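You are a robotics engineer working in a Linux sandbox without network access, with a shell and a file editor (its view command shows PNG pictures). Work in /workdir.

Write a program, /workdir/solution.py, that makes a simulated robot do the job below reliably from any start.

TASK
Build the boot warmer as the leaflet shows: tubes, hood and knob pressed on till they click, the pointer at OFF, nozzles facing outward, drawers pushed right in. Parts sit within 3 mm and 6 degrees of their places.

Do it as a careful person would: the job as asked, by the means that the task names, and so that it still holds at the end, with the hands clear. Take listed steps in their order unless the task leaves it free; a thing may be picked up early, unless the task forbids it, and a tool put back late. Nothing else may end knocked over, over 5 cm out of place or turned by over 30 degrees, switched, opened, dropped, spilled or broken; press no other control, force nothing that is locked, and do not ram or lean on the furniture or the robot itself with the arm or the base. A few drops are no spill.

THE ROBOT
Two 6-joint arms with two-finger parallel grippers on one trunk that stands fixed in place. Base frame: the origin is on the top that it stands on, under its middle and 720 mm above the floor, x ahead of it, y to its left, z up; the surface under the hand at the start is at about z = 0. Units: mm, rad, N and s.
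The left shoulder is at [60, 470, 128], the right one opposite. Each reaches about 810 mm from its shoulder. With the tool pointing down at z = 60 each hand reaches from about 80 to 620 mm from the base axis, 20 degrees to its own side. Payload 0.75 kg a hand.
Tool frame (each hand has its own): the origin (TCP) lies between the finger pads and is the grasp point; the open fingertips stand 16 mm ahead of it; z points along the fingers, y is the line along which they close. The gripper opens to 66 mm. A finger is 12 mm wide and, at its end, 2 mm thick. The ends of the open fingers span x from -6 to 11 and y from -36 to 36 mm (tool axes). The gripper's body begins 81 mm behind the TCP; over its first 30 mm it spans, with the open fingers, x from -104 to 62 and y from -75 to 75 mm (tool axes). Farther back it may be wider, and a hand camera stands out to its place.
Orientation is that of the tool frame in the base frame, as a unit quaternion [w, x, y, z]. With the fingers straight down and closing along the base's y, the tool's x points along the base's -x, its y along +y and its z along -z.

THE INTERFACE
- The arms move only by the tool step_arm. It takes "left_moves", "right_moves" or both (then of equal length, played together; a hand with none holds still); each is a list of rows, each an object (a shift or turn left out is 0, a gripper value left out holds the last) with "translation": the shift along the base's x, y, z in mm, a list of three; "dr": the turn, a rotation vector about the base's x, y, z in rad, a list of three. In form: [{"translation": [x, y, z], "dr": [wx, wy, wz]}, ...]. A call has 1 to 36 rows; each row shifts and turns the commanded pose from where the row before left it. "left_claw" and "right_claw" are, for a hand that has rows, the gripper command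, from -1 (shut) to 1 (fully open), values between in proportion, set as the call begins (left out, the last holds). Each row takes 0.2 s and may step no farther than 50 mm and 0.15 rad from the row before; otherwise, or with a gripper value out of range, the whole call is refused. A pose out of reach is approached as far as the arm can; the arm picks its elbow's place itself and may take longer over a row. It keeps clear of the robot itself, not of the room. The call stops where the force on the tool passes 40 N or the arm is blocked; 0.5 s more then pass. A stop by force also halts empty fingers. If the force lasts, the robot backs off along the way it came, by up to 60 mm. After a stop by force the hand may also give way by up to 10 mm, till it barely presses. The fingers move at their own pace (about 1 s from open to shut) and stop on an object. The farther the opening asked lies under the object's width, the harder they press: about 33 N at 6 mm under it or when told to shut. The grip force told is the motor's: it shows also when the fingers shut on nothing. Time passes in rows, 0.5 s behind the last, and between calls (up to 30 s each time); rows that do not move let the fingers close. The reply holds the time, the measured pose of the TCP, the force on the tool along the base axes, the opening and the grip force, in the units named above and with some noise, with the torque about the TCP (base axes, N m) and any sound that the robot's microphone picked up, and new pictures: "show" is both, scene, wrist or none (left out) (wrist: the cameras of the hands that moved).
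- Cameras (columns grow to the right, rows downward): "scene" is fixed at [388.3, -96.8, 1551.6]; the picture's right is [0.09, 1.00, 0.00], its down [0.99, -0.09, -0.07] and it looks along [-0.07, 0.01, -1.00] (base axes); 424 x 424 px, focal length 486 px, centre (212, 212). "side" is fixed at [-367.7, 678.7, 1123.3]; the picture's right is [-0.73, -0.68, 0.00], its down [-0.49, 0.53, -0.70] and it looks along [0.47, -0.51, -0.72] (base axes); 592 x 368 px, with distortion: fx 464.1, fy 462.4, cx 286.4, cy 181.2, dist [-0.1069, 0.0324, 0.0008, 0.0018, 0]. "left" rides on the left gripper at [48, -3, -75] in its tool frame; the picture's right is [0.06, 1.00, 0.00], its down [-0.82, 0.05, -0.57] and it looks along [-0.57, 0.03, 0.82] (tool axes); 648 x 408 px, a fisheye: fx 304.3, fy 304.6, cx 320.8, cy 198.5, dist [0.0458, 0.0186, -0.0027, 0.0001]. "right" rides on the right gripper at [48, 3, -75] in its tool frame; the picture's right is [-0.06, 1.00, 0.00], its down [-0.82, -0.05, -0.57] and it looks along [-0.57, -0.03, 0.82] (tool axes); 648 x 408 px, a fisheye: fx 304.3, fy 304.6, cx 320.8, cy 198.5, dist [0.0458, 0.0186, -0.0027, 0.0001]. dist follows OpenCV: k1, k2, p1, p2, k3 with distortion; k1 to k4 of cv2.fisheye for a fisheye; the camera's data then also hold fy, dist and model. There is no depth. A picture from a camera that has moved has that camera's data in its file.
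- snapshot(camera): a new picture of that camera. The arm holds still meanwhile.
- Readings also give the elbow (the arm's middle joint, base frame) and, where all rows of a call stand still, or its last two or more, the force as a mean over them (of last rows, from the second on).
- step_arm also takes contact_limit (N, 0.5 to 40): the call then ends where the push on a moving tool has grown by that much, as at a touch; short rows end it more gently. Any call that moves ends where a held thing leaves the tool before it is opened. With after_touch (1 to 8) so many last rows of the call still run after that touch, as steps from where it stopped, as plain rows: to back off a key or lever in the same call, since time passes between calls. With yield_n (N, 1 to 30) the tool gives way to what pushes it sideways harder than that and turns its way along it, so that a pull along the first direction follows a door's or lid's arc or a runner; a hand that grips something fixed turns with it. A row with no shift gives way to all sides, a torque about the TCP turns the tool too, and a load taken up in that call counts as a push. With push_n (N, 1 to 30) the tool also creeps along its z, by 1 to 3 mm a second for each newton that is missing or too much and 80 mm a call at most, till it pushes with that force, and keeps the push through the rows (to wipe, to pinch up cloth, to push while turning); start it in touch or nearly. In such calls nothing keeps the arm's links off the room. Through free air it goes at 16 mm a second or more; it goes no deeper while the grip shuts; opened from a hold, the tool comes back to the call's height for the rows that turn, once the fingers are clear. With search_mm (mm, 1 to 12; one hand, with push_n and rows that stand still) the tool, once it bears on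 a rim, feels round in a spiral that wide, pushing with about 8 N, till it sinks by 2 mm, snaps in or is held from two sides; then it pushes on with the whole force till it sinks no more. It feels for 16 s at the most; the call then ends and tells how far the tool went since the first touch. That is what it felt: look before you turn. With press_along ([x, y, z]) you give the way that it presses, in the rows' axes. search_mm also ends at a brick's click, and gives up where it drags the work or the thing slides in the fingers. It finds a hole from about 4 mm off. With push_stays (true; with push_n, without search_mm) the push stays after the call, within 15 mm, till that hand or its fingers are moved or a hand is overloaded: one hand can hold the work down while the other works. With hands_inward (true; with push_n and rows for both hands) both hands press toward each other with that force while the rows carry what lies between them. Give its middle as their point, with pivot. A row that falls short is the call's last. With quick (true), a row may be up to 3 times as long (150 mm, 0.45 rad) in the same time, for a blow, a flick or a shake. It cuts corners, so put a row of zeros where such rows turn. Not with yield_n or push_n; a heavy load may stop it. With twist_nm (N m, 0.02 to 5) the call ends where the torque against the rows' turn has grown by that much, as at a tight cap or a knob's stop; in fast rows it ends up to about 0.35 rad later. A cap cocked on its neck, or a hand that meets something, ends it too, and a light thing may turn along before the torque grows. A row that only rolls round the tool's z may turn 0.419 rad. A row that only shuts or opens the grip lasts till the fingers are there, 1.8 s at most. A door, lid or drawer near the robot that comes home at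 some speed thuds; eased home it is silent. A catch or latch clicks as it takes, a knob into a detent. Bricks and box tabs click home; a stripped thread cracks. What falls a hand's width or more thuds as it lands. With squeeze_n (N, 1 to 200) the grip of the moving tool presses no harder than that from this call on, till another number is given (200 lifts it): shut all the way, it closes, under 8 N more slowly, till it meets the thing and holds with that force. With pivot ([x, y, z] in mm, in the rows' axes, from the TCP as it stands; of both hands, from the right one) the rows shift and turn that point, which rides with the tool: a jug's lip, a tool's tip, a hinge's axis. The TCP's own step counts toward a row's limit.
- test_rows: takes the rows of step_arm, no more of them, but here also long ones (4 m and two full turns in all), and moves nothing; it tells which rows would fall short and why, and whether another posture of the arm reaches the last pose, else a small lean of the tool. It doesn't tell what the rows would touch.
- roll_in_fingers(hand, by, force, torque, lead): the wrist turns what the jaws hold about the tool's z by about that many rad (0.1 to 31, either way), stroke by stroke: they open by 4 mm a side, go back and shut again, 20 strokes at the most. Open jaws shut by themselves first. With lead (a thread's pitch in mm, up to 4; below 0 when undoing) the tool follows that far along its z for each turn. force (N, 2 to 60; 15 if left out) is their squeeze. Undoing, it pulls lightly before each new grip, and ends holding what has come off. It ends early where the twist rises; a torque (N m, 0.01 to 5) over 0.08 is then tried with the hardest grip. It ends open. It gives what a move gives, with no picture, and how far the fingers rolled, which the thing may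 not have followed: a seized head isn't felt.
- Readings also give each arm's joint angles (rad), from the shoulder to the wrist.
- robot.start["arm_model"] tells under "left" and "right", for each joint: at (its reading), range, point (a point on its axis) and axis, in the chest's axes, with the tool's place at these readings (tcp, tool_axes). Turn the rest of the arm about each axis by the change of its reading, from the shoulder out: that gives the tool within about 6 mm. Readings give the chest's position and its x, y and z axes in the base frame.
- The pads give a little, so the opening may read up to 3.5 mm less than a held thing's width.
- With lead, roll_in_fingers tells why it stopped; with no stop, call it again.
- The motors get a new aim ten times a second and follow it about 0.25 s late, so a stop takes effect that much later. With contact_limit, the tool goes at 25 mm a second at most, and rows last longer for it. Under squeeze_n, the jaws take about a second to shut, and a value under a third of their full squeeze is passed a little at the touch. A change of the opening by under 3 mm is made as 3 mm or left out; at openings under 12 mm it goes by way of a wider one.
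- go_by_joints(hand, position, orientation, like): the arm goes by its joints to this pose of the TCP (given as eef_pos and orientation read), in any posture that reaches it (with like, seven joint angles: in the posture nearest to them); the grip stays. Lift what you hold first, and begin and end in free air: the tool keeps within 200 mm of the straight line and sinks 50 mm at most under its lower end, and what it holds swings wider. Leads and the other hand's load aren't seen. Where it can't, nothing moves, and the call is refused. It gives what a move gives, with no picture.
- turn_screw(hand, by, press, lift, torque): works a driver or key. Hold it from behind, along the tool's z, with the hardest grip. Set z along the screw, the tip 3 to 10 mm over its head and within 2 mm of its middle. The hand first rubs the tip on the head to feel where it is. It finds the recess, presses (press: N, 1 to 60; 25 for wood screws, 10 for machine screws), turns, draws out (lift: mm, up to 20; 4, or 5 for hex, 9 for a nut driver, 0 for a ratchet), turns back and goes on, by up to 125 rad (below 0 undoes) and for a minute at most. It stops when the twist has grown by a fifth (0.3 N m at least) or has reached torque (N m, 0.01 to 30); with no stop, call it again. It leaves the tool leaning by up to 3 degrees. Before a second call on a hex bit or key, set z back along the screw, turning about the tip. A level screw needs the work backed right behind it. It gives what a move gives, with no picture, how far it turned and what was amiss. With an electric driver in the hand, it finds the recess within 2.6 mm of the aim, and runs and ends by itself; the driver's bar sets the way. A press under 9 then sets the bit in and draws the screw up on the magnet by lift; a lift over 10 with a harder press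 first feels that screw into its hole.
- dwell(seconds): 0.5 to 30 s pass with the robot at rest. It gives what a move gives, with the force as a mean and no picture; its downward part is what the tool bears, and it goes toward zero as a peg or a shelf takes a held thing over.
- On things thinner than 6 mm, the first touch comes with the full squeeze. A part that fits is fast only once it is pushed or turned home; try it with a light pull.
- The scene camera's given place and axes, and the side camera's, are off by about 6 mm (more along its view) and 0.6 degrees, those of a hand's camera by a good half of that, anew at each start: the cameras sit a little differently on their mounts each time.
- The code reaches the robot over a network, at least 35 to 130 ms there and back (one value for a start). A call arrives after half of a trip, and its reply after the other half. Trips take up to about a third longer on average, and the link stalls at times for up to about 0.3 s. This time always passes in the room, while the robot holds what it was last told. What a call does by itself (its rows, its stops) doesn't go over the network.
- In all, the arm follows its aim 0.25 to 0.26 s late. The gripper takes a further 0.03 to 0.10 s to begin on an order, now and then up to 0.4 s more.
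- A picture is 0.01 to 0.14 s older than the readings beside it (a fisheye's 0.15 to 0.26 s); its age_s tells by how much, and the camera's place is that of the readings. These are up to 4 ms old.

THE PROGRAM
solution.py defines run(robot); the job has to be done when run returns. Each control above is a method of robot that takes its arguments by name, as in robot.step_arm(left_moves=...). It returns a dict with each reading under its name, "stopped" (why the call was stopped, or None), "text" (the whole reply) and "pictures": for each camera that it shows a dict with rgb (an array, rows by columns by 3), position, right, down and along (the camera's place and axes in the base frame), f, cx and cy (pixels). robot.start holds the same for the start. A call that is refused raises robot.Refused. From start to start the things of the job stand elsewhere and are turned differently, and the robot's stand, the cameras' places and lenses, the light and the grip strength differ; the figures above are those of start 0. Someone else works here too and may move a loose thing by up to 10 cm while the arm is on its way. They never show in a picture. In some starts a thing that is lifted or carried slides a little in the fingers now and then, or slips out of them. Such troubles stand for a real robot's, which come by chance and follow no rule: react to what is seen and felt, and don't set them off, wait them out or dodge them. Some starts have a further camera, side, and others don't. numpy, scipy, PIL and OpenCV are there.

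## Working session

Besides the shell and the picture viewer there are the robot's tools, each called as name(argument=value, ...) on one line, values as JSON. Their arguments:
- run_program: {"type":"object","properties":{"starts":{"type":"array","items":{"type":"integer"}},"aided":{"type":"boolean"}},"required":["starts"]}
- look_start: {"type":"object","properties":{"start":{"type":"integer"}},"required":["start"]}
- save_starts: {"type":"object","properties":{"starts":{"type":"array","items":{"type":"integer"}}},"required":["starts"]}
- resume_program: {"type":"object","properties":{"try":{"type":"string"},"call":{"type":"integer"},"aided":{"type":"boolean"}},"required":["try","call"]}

Start 0 reads:
time: 0.0
left_eef_pos: [285.0, 44.9, 283.7]
left_orientation: [-0.004, 0.003, 1.0, 0.008]
left_ft_force: [-0.1, -0.4, 0.8]
left_torque: [-0.01, 0.0, -0.02]
left_opening: 66.1
left_grasp_force: 0.1
left_joint angles: [1.084, 0.613, 0.0, 0.456, 0.0, 2.089, 1.079]
left_elbow: [164.0, 274.0, 339.1]
right_eef_pos: [379.5, -301.3, 251.4]
right_orientation: [-0.006, -0.001, 1.0, -0.004]
right_ft_force: [0.3, 0.8, 0.5]
right_torque: [-0.01, 0.01, -0.03]
right_opening: 66.1
right_grasp_force: 0.0
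right_joint angles: [0.487, 0.021, 0.0, 1.47, -0.002, 1.669, 0.483]
right_elbow: [118.1, -439.0, 427.1]
chest position: [0.1, -0.0, 127.9]
chest axes: [[1.0, -0.0002, 0.0], [0.0002, 1.0, 0.0], [0.0, 0.0, 1.0]]
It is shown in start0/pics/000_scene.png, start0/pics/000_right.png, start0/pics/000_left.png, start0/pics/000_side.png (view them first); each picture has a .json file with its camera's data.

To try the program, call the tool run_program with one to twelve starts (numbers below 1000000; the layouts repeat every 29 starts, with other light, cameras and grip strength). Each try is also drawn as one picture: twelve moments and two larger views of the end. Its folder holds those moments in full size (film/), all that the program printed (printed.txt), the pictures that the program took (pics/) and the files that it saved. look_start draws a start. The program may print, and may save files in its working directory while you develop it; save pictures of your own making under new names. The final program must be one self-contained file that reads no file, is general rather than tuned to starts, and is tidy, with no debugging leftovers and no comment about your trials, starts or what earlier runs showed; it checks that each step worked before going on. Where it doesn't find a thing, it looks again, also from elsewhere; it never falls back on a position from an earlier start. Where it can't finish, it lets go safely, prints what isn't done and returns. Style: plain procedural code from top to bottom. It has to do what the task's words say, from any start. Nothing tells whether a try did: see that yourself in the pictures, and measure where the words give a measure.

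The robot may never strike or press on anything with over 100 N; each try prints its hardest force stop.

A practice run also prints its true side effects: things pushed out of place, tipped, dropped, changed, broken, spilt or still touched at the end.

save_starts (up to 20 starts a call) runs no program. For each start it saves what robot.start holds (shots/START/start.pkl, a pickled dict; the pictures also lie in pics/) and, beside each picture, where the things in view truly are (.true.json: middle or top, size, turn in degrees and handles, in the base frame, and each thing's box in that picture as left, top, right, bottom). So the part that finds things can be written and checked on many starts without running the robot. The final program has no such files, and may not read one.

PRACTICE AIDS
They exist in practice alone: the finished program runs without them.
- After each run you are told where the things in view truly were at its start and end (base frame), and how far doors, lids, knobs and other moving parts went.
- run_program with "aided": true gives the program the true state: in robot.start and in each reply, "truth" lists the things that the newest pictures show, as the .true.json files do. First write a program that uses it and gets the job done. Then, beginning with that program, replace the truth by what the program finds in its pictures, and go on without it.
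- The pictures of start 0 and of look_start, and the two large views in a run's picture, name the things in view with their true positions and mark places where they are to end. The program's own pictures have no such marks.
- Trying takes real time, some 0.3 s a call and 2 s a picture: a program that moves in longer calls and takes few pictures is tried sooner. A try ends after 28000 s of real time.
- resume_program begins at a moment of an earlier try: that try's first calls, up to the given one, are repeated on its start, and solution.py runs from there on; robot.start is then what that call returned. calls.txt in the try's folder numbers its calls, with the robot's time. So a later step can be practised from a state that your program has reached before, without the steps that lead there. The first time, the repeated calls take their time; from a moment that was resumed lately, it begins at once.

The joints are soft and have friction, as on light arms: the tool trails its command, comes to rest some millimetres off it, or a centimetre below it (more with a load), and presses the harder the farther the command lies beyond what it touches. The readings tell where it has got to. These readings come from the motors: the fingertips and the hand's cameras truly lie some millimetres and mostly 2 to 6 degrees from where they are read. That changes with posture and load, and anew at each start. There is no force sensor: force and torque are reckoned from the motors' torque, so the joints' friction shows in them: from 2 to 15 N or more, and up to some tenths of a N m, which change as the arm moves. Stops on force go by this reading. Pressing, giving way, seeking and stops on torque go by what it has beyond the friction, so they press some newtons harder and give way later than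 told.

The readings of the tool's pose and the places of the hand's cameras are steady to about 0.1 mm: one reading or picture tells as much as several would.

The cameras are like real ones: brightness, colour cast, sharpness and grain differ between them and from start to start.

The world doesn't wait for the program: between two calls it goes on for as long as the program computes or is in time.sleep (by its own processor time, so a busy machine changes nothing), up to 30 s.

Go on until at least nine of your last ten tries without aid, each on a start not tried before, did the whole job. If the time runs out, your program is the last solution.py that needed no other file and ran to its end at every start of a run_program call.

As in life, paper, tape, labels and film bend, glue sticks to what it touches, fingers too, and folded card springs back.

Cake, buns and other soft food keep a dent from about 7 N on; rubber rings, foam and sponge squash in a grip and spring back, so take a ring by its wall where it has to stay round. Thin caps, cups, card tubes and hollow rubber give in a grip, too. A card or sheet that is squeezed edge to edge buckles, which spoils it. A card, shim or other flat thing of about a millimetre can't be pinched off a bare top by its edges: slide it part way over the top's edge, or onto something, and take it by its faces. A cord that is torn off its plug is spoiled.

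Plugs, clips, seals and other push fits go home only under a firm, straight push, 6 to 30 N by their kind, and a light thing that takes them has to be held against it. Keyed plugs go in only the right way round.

```bash
cd /workdir; ls -laR . | head -50; nproc; free -g; python3 -c "import cv2, scipy, numpy; print(cv2.__version__, scipy.__version__, numpy.__version__)"; pip list 2>/dev/null | head -80
```

```text
.:
total 16
drwxr-xr-x  4 agent agent 4096 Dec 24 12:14 .
drwxr-xr-x 22 root  root  4096 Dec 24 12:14 ..
drwxr-xr-x  2 agent agent 4096 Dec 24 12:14 pics
drwxr-xr-x  3 agent agent 4096 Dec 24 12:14 start0

./pics:
total 8
drwxr-xr-x 2 agent agent 4096 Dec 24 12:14 .
drwxr-xr-x 4 agent agent 4096 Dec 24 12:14 ..

./start0:
total 12
drwxr-xr-x 3 agent agent 4096 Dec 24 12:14 .
drwxr-xr-x 4 agent agent 4096 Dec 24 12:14 ..
drwxr-xr-x 2 agent agent 4096 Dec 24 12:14 pics

./start0/pics:
total 1280
drwxr-xr-x 2 agent agent   4096 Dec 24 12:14 .
drwxr-xr-x 3 agent agent   4096 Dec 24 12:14 ..
-rw-r--r-- 1 agent agent    265 Jan  1  1970 000_left.json
-rw-r--r-- 1 agent agent 321927 Jan  1  1970 000_left.png
-rw-r--r-- 1 agent agent    273 Jan  1  1970 000_right.json
-rw-r--r-- 1 agent agent 376849 Jan  1  1970 000_right.png
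-rw-r--r-- 1 agent agent    194 Jan  1  1970 000_scene.json
-rw-r--r-- 1 agent agent 273010 Jan  1  1970 000_scene.png
-rw-r--r-- 1 agent agent    275 Jan  1  1970 000_side.json
-rw-r--r-- 1 agent agent 306468 Jan  1  1970 000_side.png
2
               total        used        free      shared  buff/cache   available
Mem:               3           0           3           0           0           3
Swap:              0           0           0
4.12.0 1.16.1 2.3.5
```

View /workdir/start0/pics/000_scene.png

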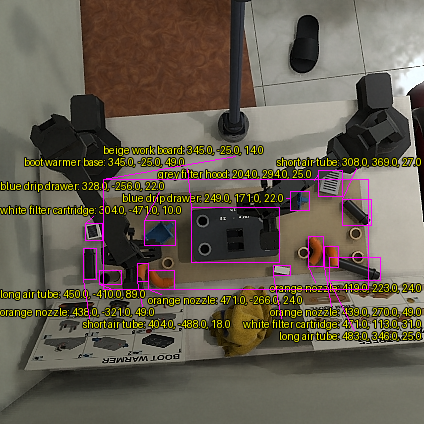

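View /workdir/start0/pics/000_right.png

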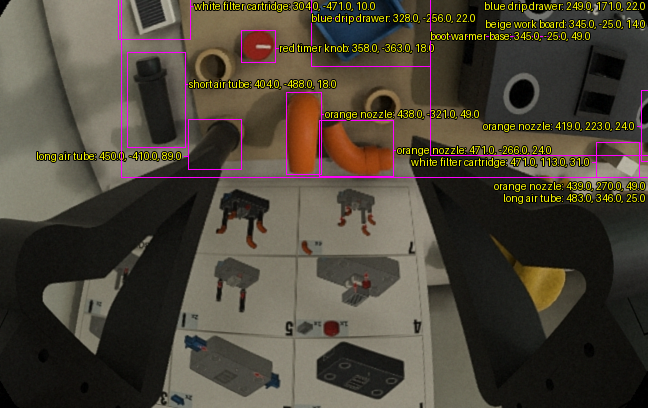

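View /workdir/start0/pics/000_left.png

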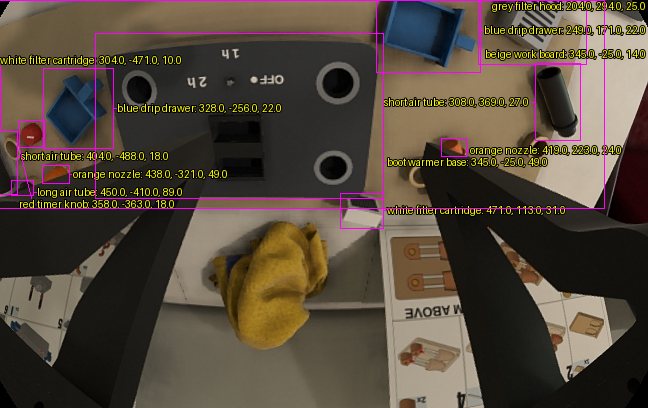

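View /workdir/start0/pics/000_side.png

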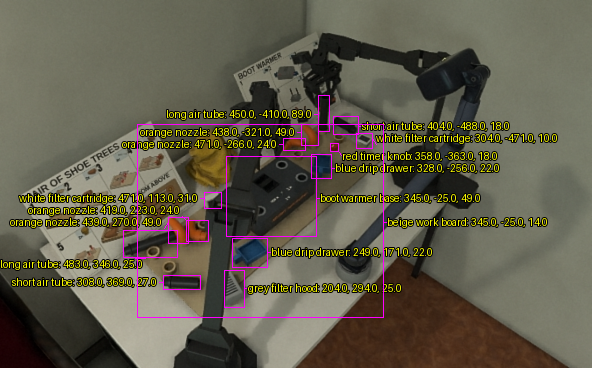

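save_starts(starts=[0,1,2,3,4,5,6,7,8,9,10,11,12,13,14,15,16,17,18,19])

```text
shots/0: start.pkl, pics/000_scene.true.json, pics/000_right.true.json, pics/000_left.true.json, pics/000_side.true.json
shots/1: start.pkl, pics/000_scene.true.json, pics/000_right.true.json, pics/000_left.true.json, pics/000_side.true.json
shots/2: start.pkl, pics/000_scene.true.json, pics/000_right.true.json, pics/000_left.true.json, pics/000_side.true.json
shots/3: start.pkl, pics/000_scene.true.json, pics/000_right.true.json, pics/000_left.true.json, pics/000_side.true.json
shots/4: start.pkl, pics/000_scene.true.json, pics/000_right.true.json, pics/000_left.true.json, pics/000_side.true.json
shots/5: start.pkl, pics/000_scene.true.json, pics/000_right.true.json, pics/000_left.true.json, pics/000_side.true.json
shots/6: start.pkl, pics/000_scene.true.json, pics/000_right.true.json, pics/000_left.true.json, pics/000_side.true.json
shots/7: start.pkl, pics/000_scene.true.json, pics/000_right.true.json, pics/000_left.true.json, pics/000_side.true.json
shots/8: start.pkl, pics/000_scene.true.json, pics/000_right.true.json, pics/000_left.true.json, pics/000_side.true.json
shots/9: start.pkl, pics/000_scene.true.json, pics/000_right.true.json, pics/000_left.true.json, pics/000_side.true.json
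shots/10: start.pkl, pics/000_scene.true.json, pics/000_right.true.json, pics/000_left.true.json, pics/000_side.true.json
shots/11: start.pkl, pics/000_scene.true.json, pics/000_right.true.json, pics/000_left.true.json, pics/000_side.true.json
shots/12: start.pkl, pics/000_scene.true.json, pics/000_right.true.json, pics/000_left.true.json, pics/000_side.true.json
shots/13: start.pkl, pics/000_scene.true.json, pics/000_right.true.json, pics/000_left.true.json, pics/000_side.true.json
shots/14: start.pkl, pics/000_scene.true.json, pics/000_right.true.json, pics/000_left.true.json, pics/000_side.true.json
shots/15: start.pkl, pics/000_scene.true.json, pics/000_right.true.json, pics/000_left.true.json, pics/000_side.true.json
shots/16: start.pkl, pics/000_scene.true.json, pics/000_right.true.json, pics/000_left.true.json, pics/000_side.true.json
shots/17: start.pkl, pics/000_scene.true.json, pics/000_right.true.json, pics/000_left.true.json, pics/000_side.true.json
shots/18: start.pkl, pics/000_scene.true.json, pics/000_right.true.json, pics/000_left.true.json, pics/000_side.true.json
shots/19: start.pkl, pics/000_scene.true.json, pics/000_right.true.json, pics/000_left.true.json, pics/000_side.true.json
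```

```bash
cd /workdir; cat start0/pics/*.json; python3 --version; python3 -c "
import pkgutil
print([m.name for m in pkgutil.iter_modules() if not m.name.startswith('_')])"; which gcc g++ cc clang
```

```text
{"position": [237.8, 41.3, 358.1], "right": [-0.0535, 0.9984, 0.016], "down": [0.822, 0.035, 0.5684], "along": [0.567, 0.0436, -0.8226], "f": 304.3, "cx": 320.8, "cy": 198.5, "fy": 304.6, "dist": [0.0458, 0.0186, -0.0027, 0.0001], "model": "fisheye", "age_s": 0.21}{"position": [332.4, -296.8, 326.3], "right": [0.059, 0.9982, -0.0092], "down": [0.8251, -0.0435, 0.5633], "along": [0.5619, -0.0409, -0.8261], "f": 304.3, "cx": 320.8, "cy": 198.5, "fy": 304.6, "dist": [0.0458, 0.0186, -0.0027, 0.0001], "model": "fisheye", "age_s": 0.184}{"position": [388.3, -96.8, 1551.6], "right": [0.0875, 0.9962, 0.0], "down": [0.9937, -0.0872, -0.0698], "along": [-0.0696, 0.0061, -0.9976], "f": 485.9, "cx": 212.0, "cy": 212.0, "age_s": 0.11}{"position": [-367.7, 678.7, 1123.3], "right": [-0.7334, -0.6798, 0.0], "down": [-0.487, 0.5255, -0.6976], "along": [0.4742, -0.5117, -0.7164], "f": 464.1, "cx": 286.4, "cy": 181.2, "fy": 462.4, "dist": [-0.1069, 0.0324, 0.0008, 0.0018, 0], "model": "radial", "age_s": 0.097}Python 3.13.15
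['cv2', 'robot_link', 'abc', 'antigravity', 'argparse', 'ast', 'asyncio', 'base64', 'bdb', 'bisect', 'bz2', 'cProfile', 'calendar', 'cmd', 'code', 'codecs', 'codeop', 'collections', 'colorsys', 'compileall', 'concurrent', 'configparser', 'contextlib', 'contextvars', 'copy', 'copyreg', 'csv', 'ctypes', 'curses', 'dataclasses', 'datetime', 'dbm', 'decimal', 'difflib', 'dis', 'doctest', 'email', 'encodings', 'ensurepip', 'enum', 'filecmp', 'fileinput', 'fnmatch', 'fractions', 'ftplib', 'functools', 'genericpath', 'getopt', 'getpass', 'gettext', 'glob', 'graphlib', 'gzip', 'hashlib', 'heapq', 'hmac', 'html', 'http', 'idlelib', 'imaplib', 'importlib', 'inspect', 'io', 'ipaddress', 'json', 'keyword', 'linecache', 'locale', 'logging', 'lzma', 'mailbox', 'mimetypes', 'modulefinder', 'multiprocessing', 'netrc', 'ntpath', 'nturl2path', 'numbers', 'opcode', 'operator', 'optparse', 'os', 'pathlib', 'pdb', 'pickle', 'pickletools', 'pkgutil', 'platform', 'plistlib', 'poplib', 'posixpath', 'pprint', 'profile', 'pstats', 'pty', 'py_compile', 'pyclbr', 'pydoc', 'pydoc_data', 'queue', 'quopri', 'random', 're', 'reprlib', 'rlcompleter', 'runpy', 'sched', 'secrets', 'selectors', 'shelve', 'shlex', 'shutil', 'signal', 'site', 'smtplib', 'socket', 'socketserver', 'sqlite3', 'sre_compile', 'sre_constants', 'sre_parse', 'ssl', 'stat', 'statistics', 'string', 'stringprep', 'struct', 'subprocess', 'symtable', 'sysconfig', 'tabnanny', 'tarfile', 'tempfile', 'test', 'textwrap', 'this', 'threading', 'timeit', 'tkinter', 'token', 'tokenize', 'tomllib', 'trace', 'traceback', 'tracemalloc', 'tty', 'turtle', 'turtledemo', 'types', 'typing', 'unittest', 'urllib', 'uuid', 'venv', 'warnings', 'wave', 'weakref', 'webbrowser', 'wsgiref', 'xml', 'xmlrpc', 'zipapp', 'zipfile', 'zipimport', 'zoneinfo', 'array',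 'binascii', 'cmath', 'fcntl', 'grp', 'math', 'mmap', 'pyexpat', 'readline', 'resource', 'select', 'syslog', 'termios', 'unicodedata', 'xxlimited', 'xxlimited_35', 'xxsubtype', 'zlib', 'OpenGL', 'PIL', 'absl', 'etils', 'fsspec', 'glfw', 'importlib_resources', 'mujoco', 'numpy', 'scipy', 'typing_extensions', 'zipp']which: no gcc in (/usr/local/sbin:/usr/local/bin:/usr/sbin:/usr/bin:/sbin:/bin)
which: no g++ in (/usr/local/sbin:/usr/local/bin:/usr/sbin:/usr/bin:/sbin:/bin)
which: no cc in (/usr/local/sbin:/usr/local/bin:/usr/sbin:/usr/bin:/sbin:/bin)
which: no clang in (/usr/local/sbin:/usr/local/bin:/usr/sbin:/usr/bin:/sbin:/bin)
```

save_starts(starts=[20,21,22,23,24,25,26,27,28])

```text
shots/20: start.pkl, pics/000_scene.true.json, pics/000_right.true.json, pics/000_left.true.json, pics/000_side.true.json
shots/21: start.pkl, pics/000_scene.true.json, pics/000_right.true.json, pics/000_left.true.json, pics/000_side.true.json
shots/22: start.pkl, pics/000_scene.true.json, pics/000_right.true.json, pics/000_left.true.json, pics/000_side.true.json
shots/23: start.pkl, pics/000_scene.true.json, pics/000_right.true.json, pics/000_left.true.json, pics/000_side.true.json
shots/24: start.pkl, pics/000_scene.true.json, pics/000_right.true.json, pics/000_left.true.json, pics/000_side.true.json
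shots/25: start.pkl, pics/000_scene.true.json, pics/000_right.true.json, pics/000_left.true.json, pics/000_side.true.json
shots/26: start.pkl, pics/000_scene.true.json, pics/000_right.true.json, pics/000_left.true.json, pics/000_side.true.json
shots/27: start.pkl, pics/000_scene.true.json, pics/000_right.true.json, pics/000_left.true.json, pics/000_side.true.json
shots/28: start.pkl, pics/000_scene.true.json, pics/000_right.true.json, pics/000_left.true.json, pics/000_side.true.json
```

```bash
cd /workdir; ls shots/0 shots/0/pics; python3 -c "
import json,pickle
d=json.load(open('shots/0/pics/000_scene.true.json'))
for x in (d if isinstance(d,list) else d.items()): print(x)
s=pickle.load(open('shots/0/start.pkl','rb'))
for k,v in s.items():
    if k!='pictures': print(k,':',v)
print({k:{a:(b if a!='rgb' else b.shape) for a,b in v.items()} for k,v in s['pictures'].items()})
"
```

```text
shots/0:
pics
start.pkl

shots/0/pics:
000_left.json
000_left.png
000_left.true.json
000_right.json
000_right.png
000_right.true.json
000_scene.json
000_scene.png
000_scene.true.json
000_side.json
000_side.png
000_side.true.json
('time_s', 0.0)
('things', [{'name': 'orange nozzle', 'centre': [419.0, 223.0, 24.0], 'size': [65.0, 33.0, 76.0], 'yaw': -59.0, 'tilt': 90, 'foot_top_z': [4.0, 43.0], 'box': [308, 236, 323, 266]}, {'name': 'orange nozzle', 'centre': [471.0, -266.0, 24.0], 'size': [65.0, 33.0, 76.0], 'yaw': -174.0, 'tilt': 90, 'foot_top_z': [4.0, 43.0], 'box': [148, 270, 174, 289]}, {'name': 'orange nozzle', 'centre': [439.0, 270.0, 49.0], 'size': [65.0, 33.0, 76.0], 'yaw': -1.0, 'tilt': 0, 'foot_top_z': [11.0, 87.0], 'box': [324, 246, 338, 267]}, {'name': 'orange nozzle', 'centre': [438.0, -321.0, 49.0], 'size': [65.0, 33.0, 76.0], 'yaw': -2.0, 'tilt': 0, 'foot_top_z': [11.0, 87.0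], 'box': [137, 263, 148, 281]}, {'name': 'white filter cartridge', 'centre': [471.0, 113.0, 31.0], 'size': [46.0, 20.0, 44.0], 'yaw': 75.0, 'tilt': 0, 'foot_top_z': [9.0, 53.0], 'box': [273, 265, 290, 275]}, {'name': 'blue drip drawer', 'centre': [249.0, 171.0, 22.0], 'size': [98.0, 66.0, 26.0], 'yaw': 80.0, 'tilt': 0, 'foot_top_z': [9.0, 35.0], 'box': [290, 191, 309, 210]}, {'name': 'white filter cartridge', 'centre': [304.0, -471.0, 10.0], 'size': [46.0, 20.0, 44.0], 'yaw': 7.0, 'tilt': 90, 'foot_top_z': [0.0, 20.0], 'box': [85, 223, 102, 240]}, {'name': 'blue drip drawer', 'centre': [328.0, -256.0, 22.0], 'size': [98.0, 66.0, 26.0], 'yaw': 124.0, 'tilt': 0, 'foot_top_z': [9.0, 35.0], 'box': [144, 220, 175, 245]}, {'name': 'long air tube', 'centre': [483.0, 346.0, 25.0], 'size': [38.0, 38.0, 156.0], 'yaw': 154.0, 'tilt': 89, 'foot_top_z': [1.0, 49.0], 'box': [329, 257, 380, 280]}, {'name': 'long air tube', 'centre': [450.0, -410.0, 89.0], 'size': [38.0, 38.0, 156.0], 'yaw': -90.0, 'tilt': 0, 'foot_top_z': [11.0, 167.0], 'box': [99, 270, 121, 284]}, {'name': 'short air tube', 'centre': [308.0, 369.0, 27.0], 'size': [38.0, 38.0, 96.0], 'yaw': 135.0, 'tilt': 92, 'foot_top_z': [0.0, 54.0], 'box': [342, 199, 371, 225]}, {'name': 'short air tube', 'centre': [404.0, -488.0, 18.0], 'size': [38.0, 38.0, 96.0], 'yaw': -75.0, 'tilt': 92, 'foot_top_z': [-4.0, 41.0], 'box': [83, 248, 96, 279]}, {'name': 'grey filter hood', 'centre': [204.0, 294.0, 25.0], 'size': [58.0, 78.0, 31.0], 'yaw': -108.0, 'tilt': 0, 'foot_top_z': [9.0, 40.0], 'box': [318, 170, 342, 196]}, {'name': 'red timer knob', 'centre': [358.0, -363.0, 18.0], 'size': [30.0, 30.0, 18.0], 'yaw': -97.0, 'tilt': 0, 'foot_top_z': [9.0, 27.0]}, {'name': 'boot warmer base', 'centre': [345.0, -25.0, 49.0], 'size': [260.0, 160.0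, 80.0], 'yaw': -90.0, 'tilt': 0, 'foot_top_z': [9.0, 90.0], 'box': [191, 207, 279, 262]}, {'name': 'beige work board', 'centre': [345.0, -25.0, 14.0], 'size': [840.0, 290.0, 27.0], 'yaw': -90.0, 'tilt': 0, 'foot_top_z': [0.0, 27.0], 'box': [103, 179, 368, 289]}])
stopped : None
text : time: 0.0
left_eef_pos: [285.0, 44.9, 283.7]
left_orientation: [-0.004, 0.003, 1.0, 0.008]
left_ft_force: [-0.1, -0.4, 0.8]
left_torque: [-0.01, 0.0, -0.02]
left_opening: 66.1
left_grasp_force: 0.1
left_joint angles: [1.084, 0.613, 0.0, 0.456, 0.0, 2.089, 1.079]
left_elbow: [164.0, 274.0, 339.1]
right_eef_pos: [379.5, -301.3, 251.4]
right_orientation: [-0.006, -0.001, 1.0, -0.004]
right_ft_force: [0.3, 0.8, 0.5]
right_torque: [-0.01, 0.01, -0.03]
right_opening: 66.1
right_grasp_force: 0.0
right_joint angles: [0.487, 0.021, 0.0, 1.47, -0.002, 1.669, 0.483]
right_elbow: [118.1, -439.0, 427.1]
chest position: [0.1, -0.0, 127.9]
chest axes: [[1.0, -0.0002, 0.0], [0.0002, 1.0, 0.0], [0.0, 0.0, 1.0]]
time : 0.0
left_eef_pos : [285.0, 44.9, 283.7]
left_orientation : [-0.004, 0.003, 1.0, 0.008]
left_ft_force : [-0.1, -0.4, 0.8]
left_torque : [-0.01, 0.0, -0.02]
left_opening : 66.1
left_grasp_force : 0.1
left_joint angles : [1.084, 0.613, 0.0, 0.456, 0.0, 2.089, 1.079]
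left_elbow : [164.0, 274.0, 339.1]
right_eef_pos : [379.5, -301.3, 251.4]
right_orientation : [-0.006, -0.001, 1.0, -0.004]
right_ft_force : [0.3, 0.8, 0.5]
right_torque : [-0.01, 0.01, -0.03]
right_opening : 66.1
right_grasp_force : 0.0
right_joint angles : [0.487, 0.021, 0.0, 1.47, -0.002, 1.669, 0.483]
right_elbow : [118.1, -439.0, 427.1]
chest position : [0.1, -0.0, 127.9]
chest axes : [[1.0, -0.0002, 0.0], [0.0002, 1.0, 0.0], [0.0, 0.0, 1.0]]
arm_model : {'left': {'at': [1.0842, 0.61348, 0.0, 0.45605, -0.00017, 2.08968, 1.07792], 'range': [[-3.05433, 3.05433], [-1.81514, 1.22173], [0.0, 0.0], [0.03491, 3.10669], [-3.05433, 3.05433], [-1.8326, 2.19911], [-3.05433, 3.05433]], 'point': [[60.0, 470.0, -48.0], [60.0, 470.0, 0.0], [60.0, 470.0, 0.0], [163.5, 274.3, 211.0], [245.6, 119.3, 307.2], [286.6, 41.8, 355.2], [285.7, 43.4, 250.5]], 'axis': [[0.0, 0.0, -1.0], [0.8839, 0.4677, 0.0], [0.0, 0.0, 0.0], [0.8839, 0.4677, 0.0], [-0.4101, 0.7751, -0.4806], [0.8839, 0.4677, 0.0001], [0.0082, -0.0156, 0.9998]], 'slides': [False, False, False, False, False, False, False], 'tcp': [285.0, 44.9, 155.5], 'tool_axes': [[-1.0, 0.0054, 0.0075], [0.0055, 0.9999, 0.0156], [-0.0074, 0.0156, -0.9999]]}, 'right': {'at': [0.48642, 0.02042, 0.0, 1.46904, -0.00105, 1.66819, 0.48433], 'range': [[-3.05433, 3.05433], [-1.81514, 1.22173], [0.0, 0.0], [0.03491, 3.10669], [-3.05433, 3.05433], [-1.8326, 2.19911], [-3.05433, 3.05433]], 'point': [[60.0, -470.0, -48.0], [60.0, -470.0, 0.0], [60.0, -470.0, 0.0], [118.0, -439.3, 298.8], [294.3, -346.1, 315.0], [382.4, -299.5, 323.1], [380.9, -300.4, 218.4]], 'axis': [[0.0, 0.0, 1.0], [-0.4674, 0.884, 0.0], [0.0, 0.0, 0.0], [-0.4674, 0.884, 0.0], [0.8811, 0.4659, 0.0812], [-0.4674, 0.8841, -0.001], [-0.0138, -0.0084, -0.9999]], 'slides': [False, False,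 False, False, False, False, False], 'tcp': [379.7, -301.2, 123.4], 'tool_axes': [[-0.9999, -0.0011, 0.013], [-0.0013, 1.0, -0.0084], [-0.013, -0.0084, -0.9999]]}}
{'scene': {'position': array([ 388.3,  -96.8, 1551.6]), 'right': array([0.0875, 0.9962, 0.    ]), 'down': array([ 0.9937, -0.0872, -0.0698]), 'along': array([-0.0696,  0.0061, -0.9976]), 'f': 485.9, 'cx': 212.0, 'cy': 212.0, 'age_s': 0.11, 'rgb': (424, 424, 3)}, 'right': {'position': array([ 332.4, -296.8,  326.3]), 'right': array([ 0.059 ,  0.9982, -0.0092]), 'down': array([ 0.8251, -0.0435,  0.5633]), 'along': array([ 0.5619, -0.0409, -0.8261]), 'f': 304.3, 'cx': 320.8, 'cy': 198.5, 'fy': 304.6, 'dist': array([ 0.0458,  0.0186, -0.0027,  0.0001]), 'model': 'fisheye', 'age_s': 0.184, 'rgb': (408, 648, 3)}, 'left': {'position': array([237.8,  41.3, 358.1]), 'right': array([-0.0535,  0.9984,  0.016 ]), 'down': array([0.822 , 0.035 , 0.5684]), 'along': array([ 0.567 ,  0.0436, -0.8226]), 'f': 304.3, 'cx': 320.8, 'cy': 198.5, 'fy': 304.6, 'dist': array([ 0.0458,  0.0186, -0.0027,  0.0001]), 'model': 'fisheye', 'age_s': 0.21, 'rgb': (408, 648, 3)}, 'side': {'position': array([-367.7,  678.7, 1123.3]), 'right': array([-0.7334, -0.6798,  0.    ]), 'down': array([-0.487 ,  0.5255, -0.6976]), 'along': array([ 0.4742, -0.5117, -0.7164]), 'f': 464.1, 'cx': 286.4, 'cy': 181.2, 'fy': 462.4, 'dist': array([-0.1069,  0.0324,  0.0008,  0.0018,  0.    ]), 'model': 'radial', 'age_s': 0.097, 'rgb': (368, 592, 3)}}
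```

```bash
cd /workdir; mkdir -p tmp; cat > tmp/mont.py <<'E'
import pickle,cv2,numpy as np
for g in range(0,29,10):
    tiles=[]
    for i in range(g,min(g+10,29)):
        s=pickle.load(open(f'shots/{i}/start.pkl','rb'))
        p=s['pictures']['scene']
        print(i,{k:v['rgb'].shape for k,v in s['pictures'].items()},p['position'],p['f'],s['left_eef_pos'],s['right_eef_pos'], s['chest position'])
        im=cv2.resize(p['rgb'][...,::-1],(424,424))
        cv2.putText(im,str(i),(5,25),0,0.8,(0,255,255),2)
        tiles.append(im)
    while len(tiles)<10: tiles.append(np.zeros_like(tiles[0]))
    cv2.imwrite(f'tmp/m{g}.png',np.vstack([np.hstack(tiles[:5]),np.hstack(tiles[5:])]))
E
python3 tmp/mont.py
```

```text
0 {'scene': (424, 424, 3), 'right': (408, 648, 3), 'left': (408, 648, 3), 'side': (368, 592, 3)} [ 388.3  -96.8 1551.6] 485.9 [285.0, 44.9, 283.7] [379.5, -301.3, 251.4] [0.1, -0.0, 127.9]
1 {'scene': (424, 424, 3), 'right': (408, 648, 3), 'left': (408, 648, 3), 'side': (368, 592, 3)} [ 479.6 -151.8 1159.7] 359.0 [339.3, 95.1, 250.5] [317.6, -153.0, 251.3] [-0.0, -0.1, 128.0]
2 {'scene': (424, 424, 3), 'right': (408, 648, 3), 'left': (408, 648, 3), 'side': (368, 592, 3)} [ 621.8  186.8 1150.9] 380.9 [286.3, 36.0, 250.6] [270.4, -228.0, 316.5] [0.0, 0.0, 127.8]
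3 {'scene': (424, 424, 3), 'right': (408, 648, 3), 'left': (408, 648, 3), 'side': (368, 592, 3)} [ 519.8 -447.7 1521.9] 490.3 [287.5, 23.0, 249.8] [297.3, -294.5, 338.3] [-0.1, -0.1, 127.9]
4 {'scene': (424, 424, 3), 'right': (408, 648, 3), 'left': (408, 648, 3), 'side': (368, 592, 3)} [-146.5 -202.4 1140.9] 371.7 [344.4, 76.0, 249.6] [349.2, -229.3, 251.5] [-0.2, -0.0, 127.9]
5 {'scene': (424, 424, 3), 'right': (408, 648, 3), 'left': (408, 648, 3), 'side': (368, 592, 3)} [-200.8 -115.7 1165.4] 425.0 [349.3, 52.8, 250.0] [396.0, -470.7, 243.8] [-0.1, -0.2, 128.0]
6 {'scene': (424, 424, 3), 'right': (408, 648, 3), 'left': (408, 648, 3), 'side': (368, 592, 3)} [ 616.4  141.9 1176.3] 399.4 [348.2, 57.6, 250.8] [287.3, -206.3, 305.1] [0.0, 0.1, 127.9]
7 {'scene': (424, 424, 3), 'right': (408, 648, 3), 'left': (408, 648, 3), 'side': (368, 592, 3)} [ 608.2 -228.9 1516.3] 582.5 [342.2, 84.5, 249.9] [332.1, -253.5, 252.3] [0.0, -0.2, 128.1]
8 {'scene': (424, 424, 3), 'right': (408, 648, 3), 'left': (408, 648, 3), 'side': (368, 592, 3)} [ 459.5 -157.4 1616.9] 367.5 [396.9, 470.8, 281.0] [322.4, -266.0, 286.4] [-0.1, 0.1, 128.0]
9 {'scene': (424, 424, 3), 'right': (408, 648, 3), 'left': (408, 648, 3), 'side': (368, 592, 3)} [-262.3  -20.8 1489.1] 455.3 [396.5, 469.2, 279.0] [366.9, -331.9, 284.6] [0.1, 0.2, 128.2]
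10 {'scene': (424, 424, 3), 'right': (408, 648, 3), 'left': (408, 648, 3), 'side': (368, 592, 3)} [-219.6  -57.3 1593.6] 416.6 [377.5, 647.6, 233.1] [336.1, -249.3, 252.1] [-0.1, 0.1, 127.9]
11 {'scene': (424, 424, 3), 'right': (408, 648, 3), 'left': (408, 648, 3), 'side': (368, 592, 3)} [  35.3 -404.4 1176. ] 387.3 [396.9, 469.7, 289.9] [305.6, -285.4, 295.2] [-0.0, -0.0, 128.1]
12 {'scene': (424, 424, 3), 'right': (408, 648, 3), 'left': (408, 648, 3), 'side': (368, 592, 3)} [ 167.7 -373.3 1572.8] 576.3 [300.8, 470.3, 312.6] [276.9, -219.5, 317.4] [0.0, -0.1, 127.9]
13 {'scene': (424, 424, 3), 'right': (408, 648, 3), 'left': (408, 648, 3), 'side': (368, 592, 3)} [ 581.8  354.  1494.8] 572.7 [345.5, 71.5, 250.0] [349.2, -229.0, 251.2] [0.1, -0.0, 128.0]
14 {'scene': (424, 424, 3), 'right': (408, 648, 3), 'left': (408, 648, 3), 'side': (368, 592, 3)} [ 557.4  107.8 1165.1] 384.6 [275.1, 87.0, 294.2] [291.0, -200.1, 295.1] [-0.1, -0.1, 128.2]
15 {'scene': (424, 424, 3), 'right': (408, 648, 3), 'left': (408, 648, 3), 'side': (368, 592, 3)} [ 411.2 -194.1 1564.1] 505.1 [343.0, 79.3, 249.9] [293.9, -196.3, 279.1] [-0.0, 0.1, 128.1]
16 {'scene': (424, 424, 3), 'right': (408, 648, 3), 'left': (408, 648, 3), 'side': (368, 592, 3)} [ 574.2  -62.4 1600.5] 463.1 [287.7, 27.0, 250.1] [278.9, -217.3, 298.2] [-0.1, 0.1, 127.8]
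17 {'scene': (424, 424, 3), 'right': (408, 648, 3), 'left': (408, 648, 3), 'side': (368, 592, 3)} [ 228.2  -42.2 1267. ] 307.1 [343.9, 78.9, 249.7] [290.4, -201.5, 273.7] [0.0, 0.1, 128.0]
18 {'scene': (424, 424, 3), 'right': (408, 648, 3), 'left': (408, 648, 3), 'side': (368, 592, 3)} [ 205.1 -450.4 1539.7] 546.7 [396.9, 470.7, 278.0] [294.3, -297.3, 283.5] [-0.0, 0.1, 128.0]
19 {'scene': (424, 424, 3), 'right': (408, 648, 3), 'left': (408, 648, 3), 'side': (368, 592, 3)} [ 518.5 -210.1 1554.3] 566.9 [345.7, 69.2, 250.0] [345.0, -234.8, 251.9] [-0.0, 0.1, 127.9]
20 {'scene': (424, 424, 3), 'right': (408, 648, 3), 'left': (408, 648, 3), 'side': (368, 592, 3)} [ 619.   100.1 1166.2] 381.3 [287.9, 20.7, 249.6] [287.6, -205.8, 317.9] [0.1, 0.0, 128.0]
21 {'scene': (424, 424, 3), 'right': (408, 648, 3), 'left': (408, 648, 3), 'side': (368, 592, 3)} [-277.   -96.9 1539.1] 456.4 [342.6, 83.1, 250.0] [360.4, -260.2, 252.0] [0.0, -0.2, 128.0]
22 {'scene': (424, 424, 3), 'right': (408, 648, 3), 'left': (408, 648, 3), 'side': (368, 592, 3)} [ 610.1 -344.1 1483.6] 567.0 [286.2, 35.6, 249.7] [327.2, -298.5, 273.2] [-0.0, -0.0, 128.0]
23 {'scene': (424, 424, 3), 'right': (408, 648, 3), 'left': (408, 648, 3), 'side': (368, 592, 3)} [ 331.4 -297.5 1544.7] 469.9 [345.6, 71.3, 249.9] [320.2, -268.8, 251.9] [0.0, 0.1, 128.0]
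24 {'scene': (424, 424, 3), 'right': (408, 648, 3), 'left': (408, 648, 3), 'side': (368, 592, 3)} [ 561.2   34.8 1209.4] 353.1 [287.1, 28.1, 250.1] [395.8, -471.0, 245.8] [-0.0, 0.0, 128.1]
25 {'scene': (424, 424, 3), 'right': (408, 648, 3), 'left': (408, 648, 3), 'side': (368, 592, 3)} [ 556.4 -340.3 1136.1] 440.3 [287.0, 28.0, 250.0] [368.6, -260.6, 251.9] [-0.2, -0.1, 127.9]
26 {'scene': (424, 424, 3), 'right': (408, 648, 3), 'left': (408, 648, 3), 'side': (368, 592, 3)} [-223.5  214.5 1514.1] 522.8 [346.4, 65.9, 249.8] [343.0, -336.2, 297.2] [0.0, 0.1, 127.9]
27 {'scene': (424, 424, 3), 'right': (408, 648, 3), 'left': (408, 648, 3), 'side': (368, 592, 3)} [ 564.6  287.3 1505.2] 582.5 [333.8, 113.9, 250.8] [312.7, -163.9, 251.1] [-0.2, 0.2, 128.0]
28 {'scene': (424, 424, 3), 'right': (408, 648, 3), 'left': (408, 648, 3), 'side': (368, 592, 3)} [-159.2 -157.6 1163.3] 369.8 [340.3, 91.1, 250.5] [302.1, -182.2, 251.7] [0.0, -0.0, 127.9]
```

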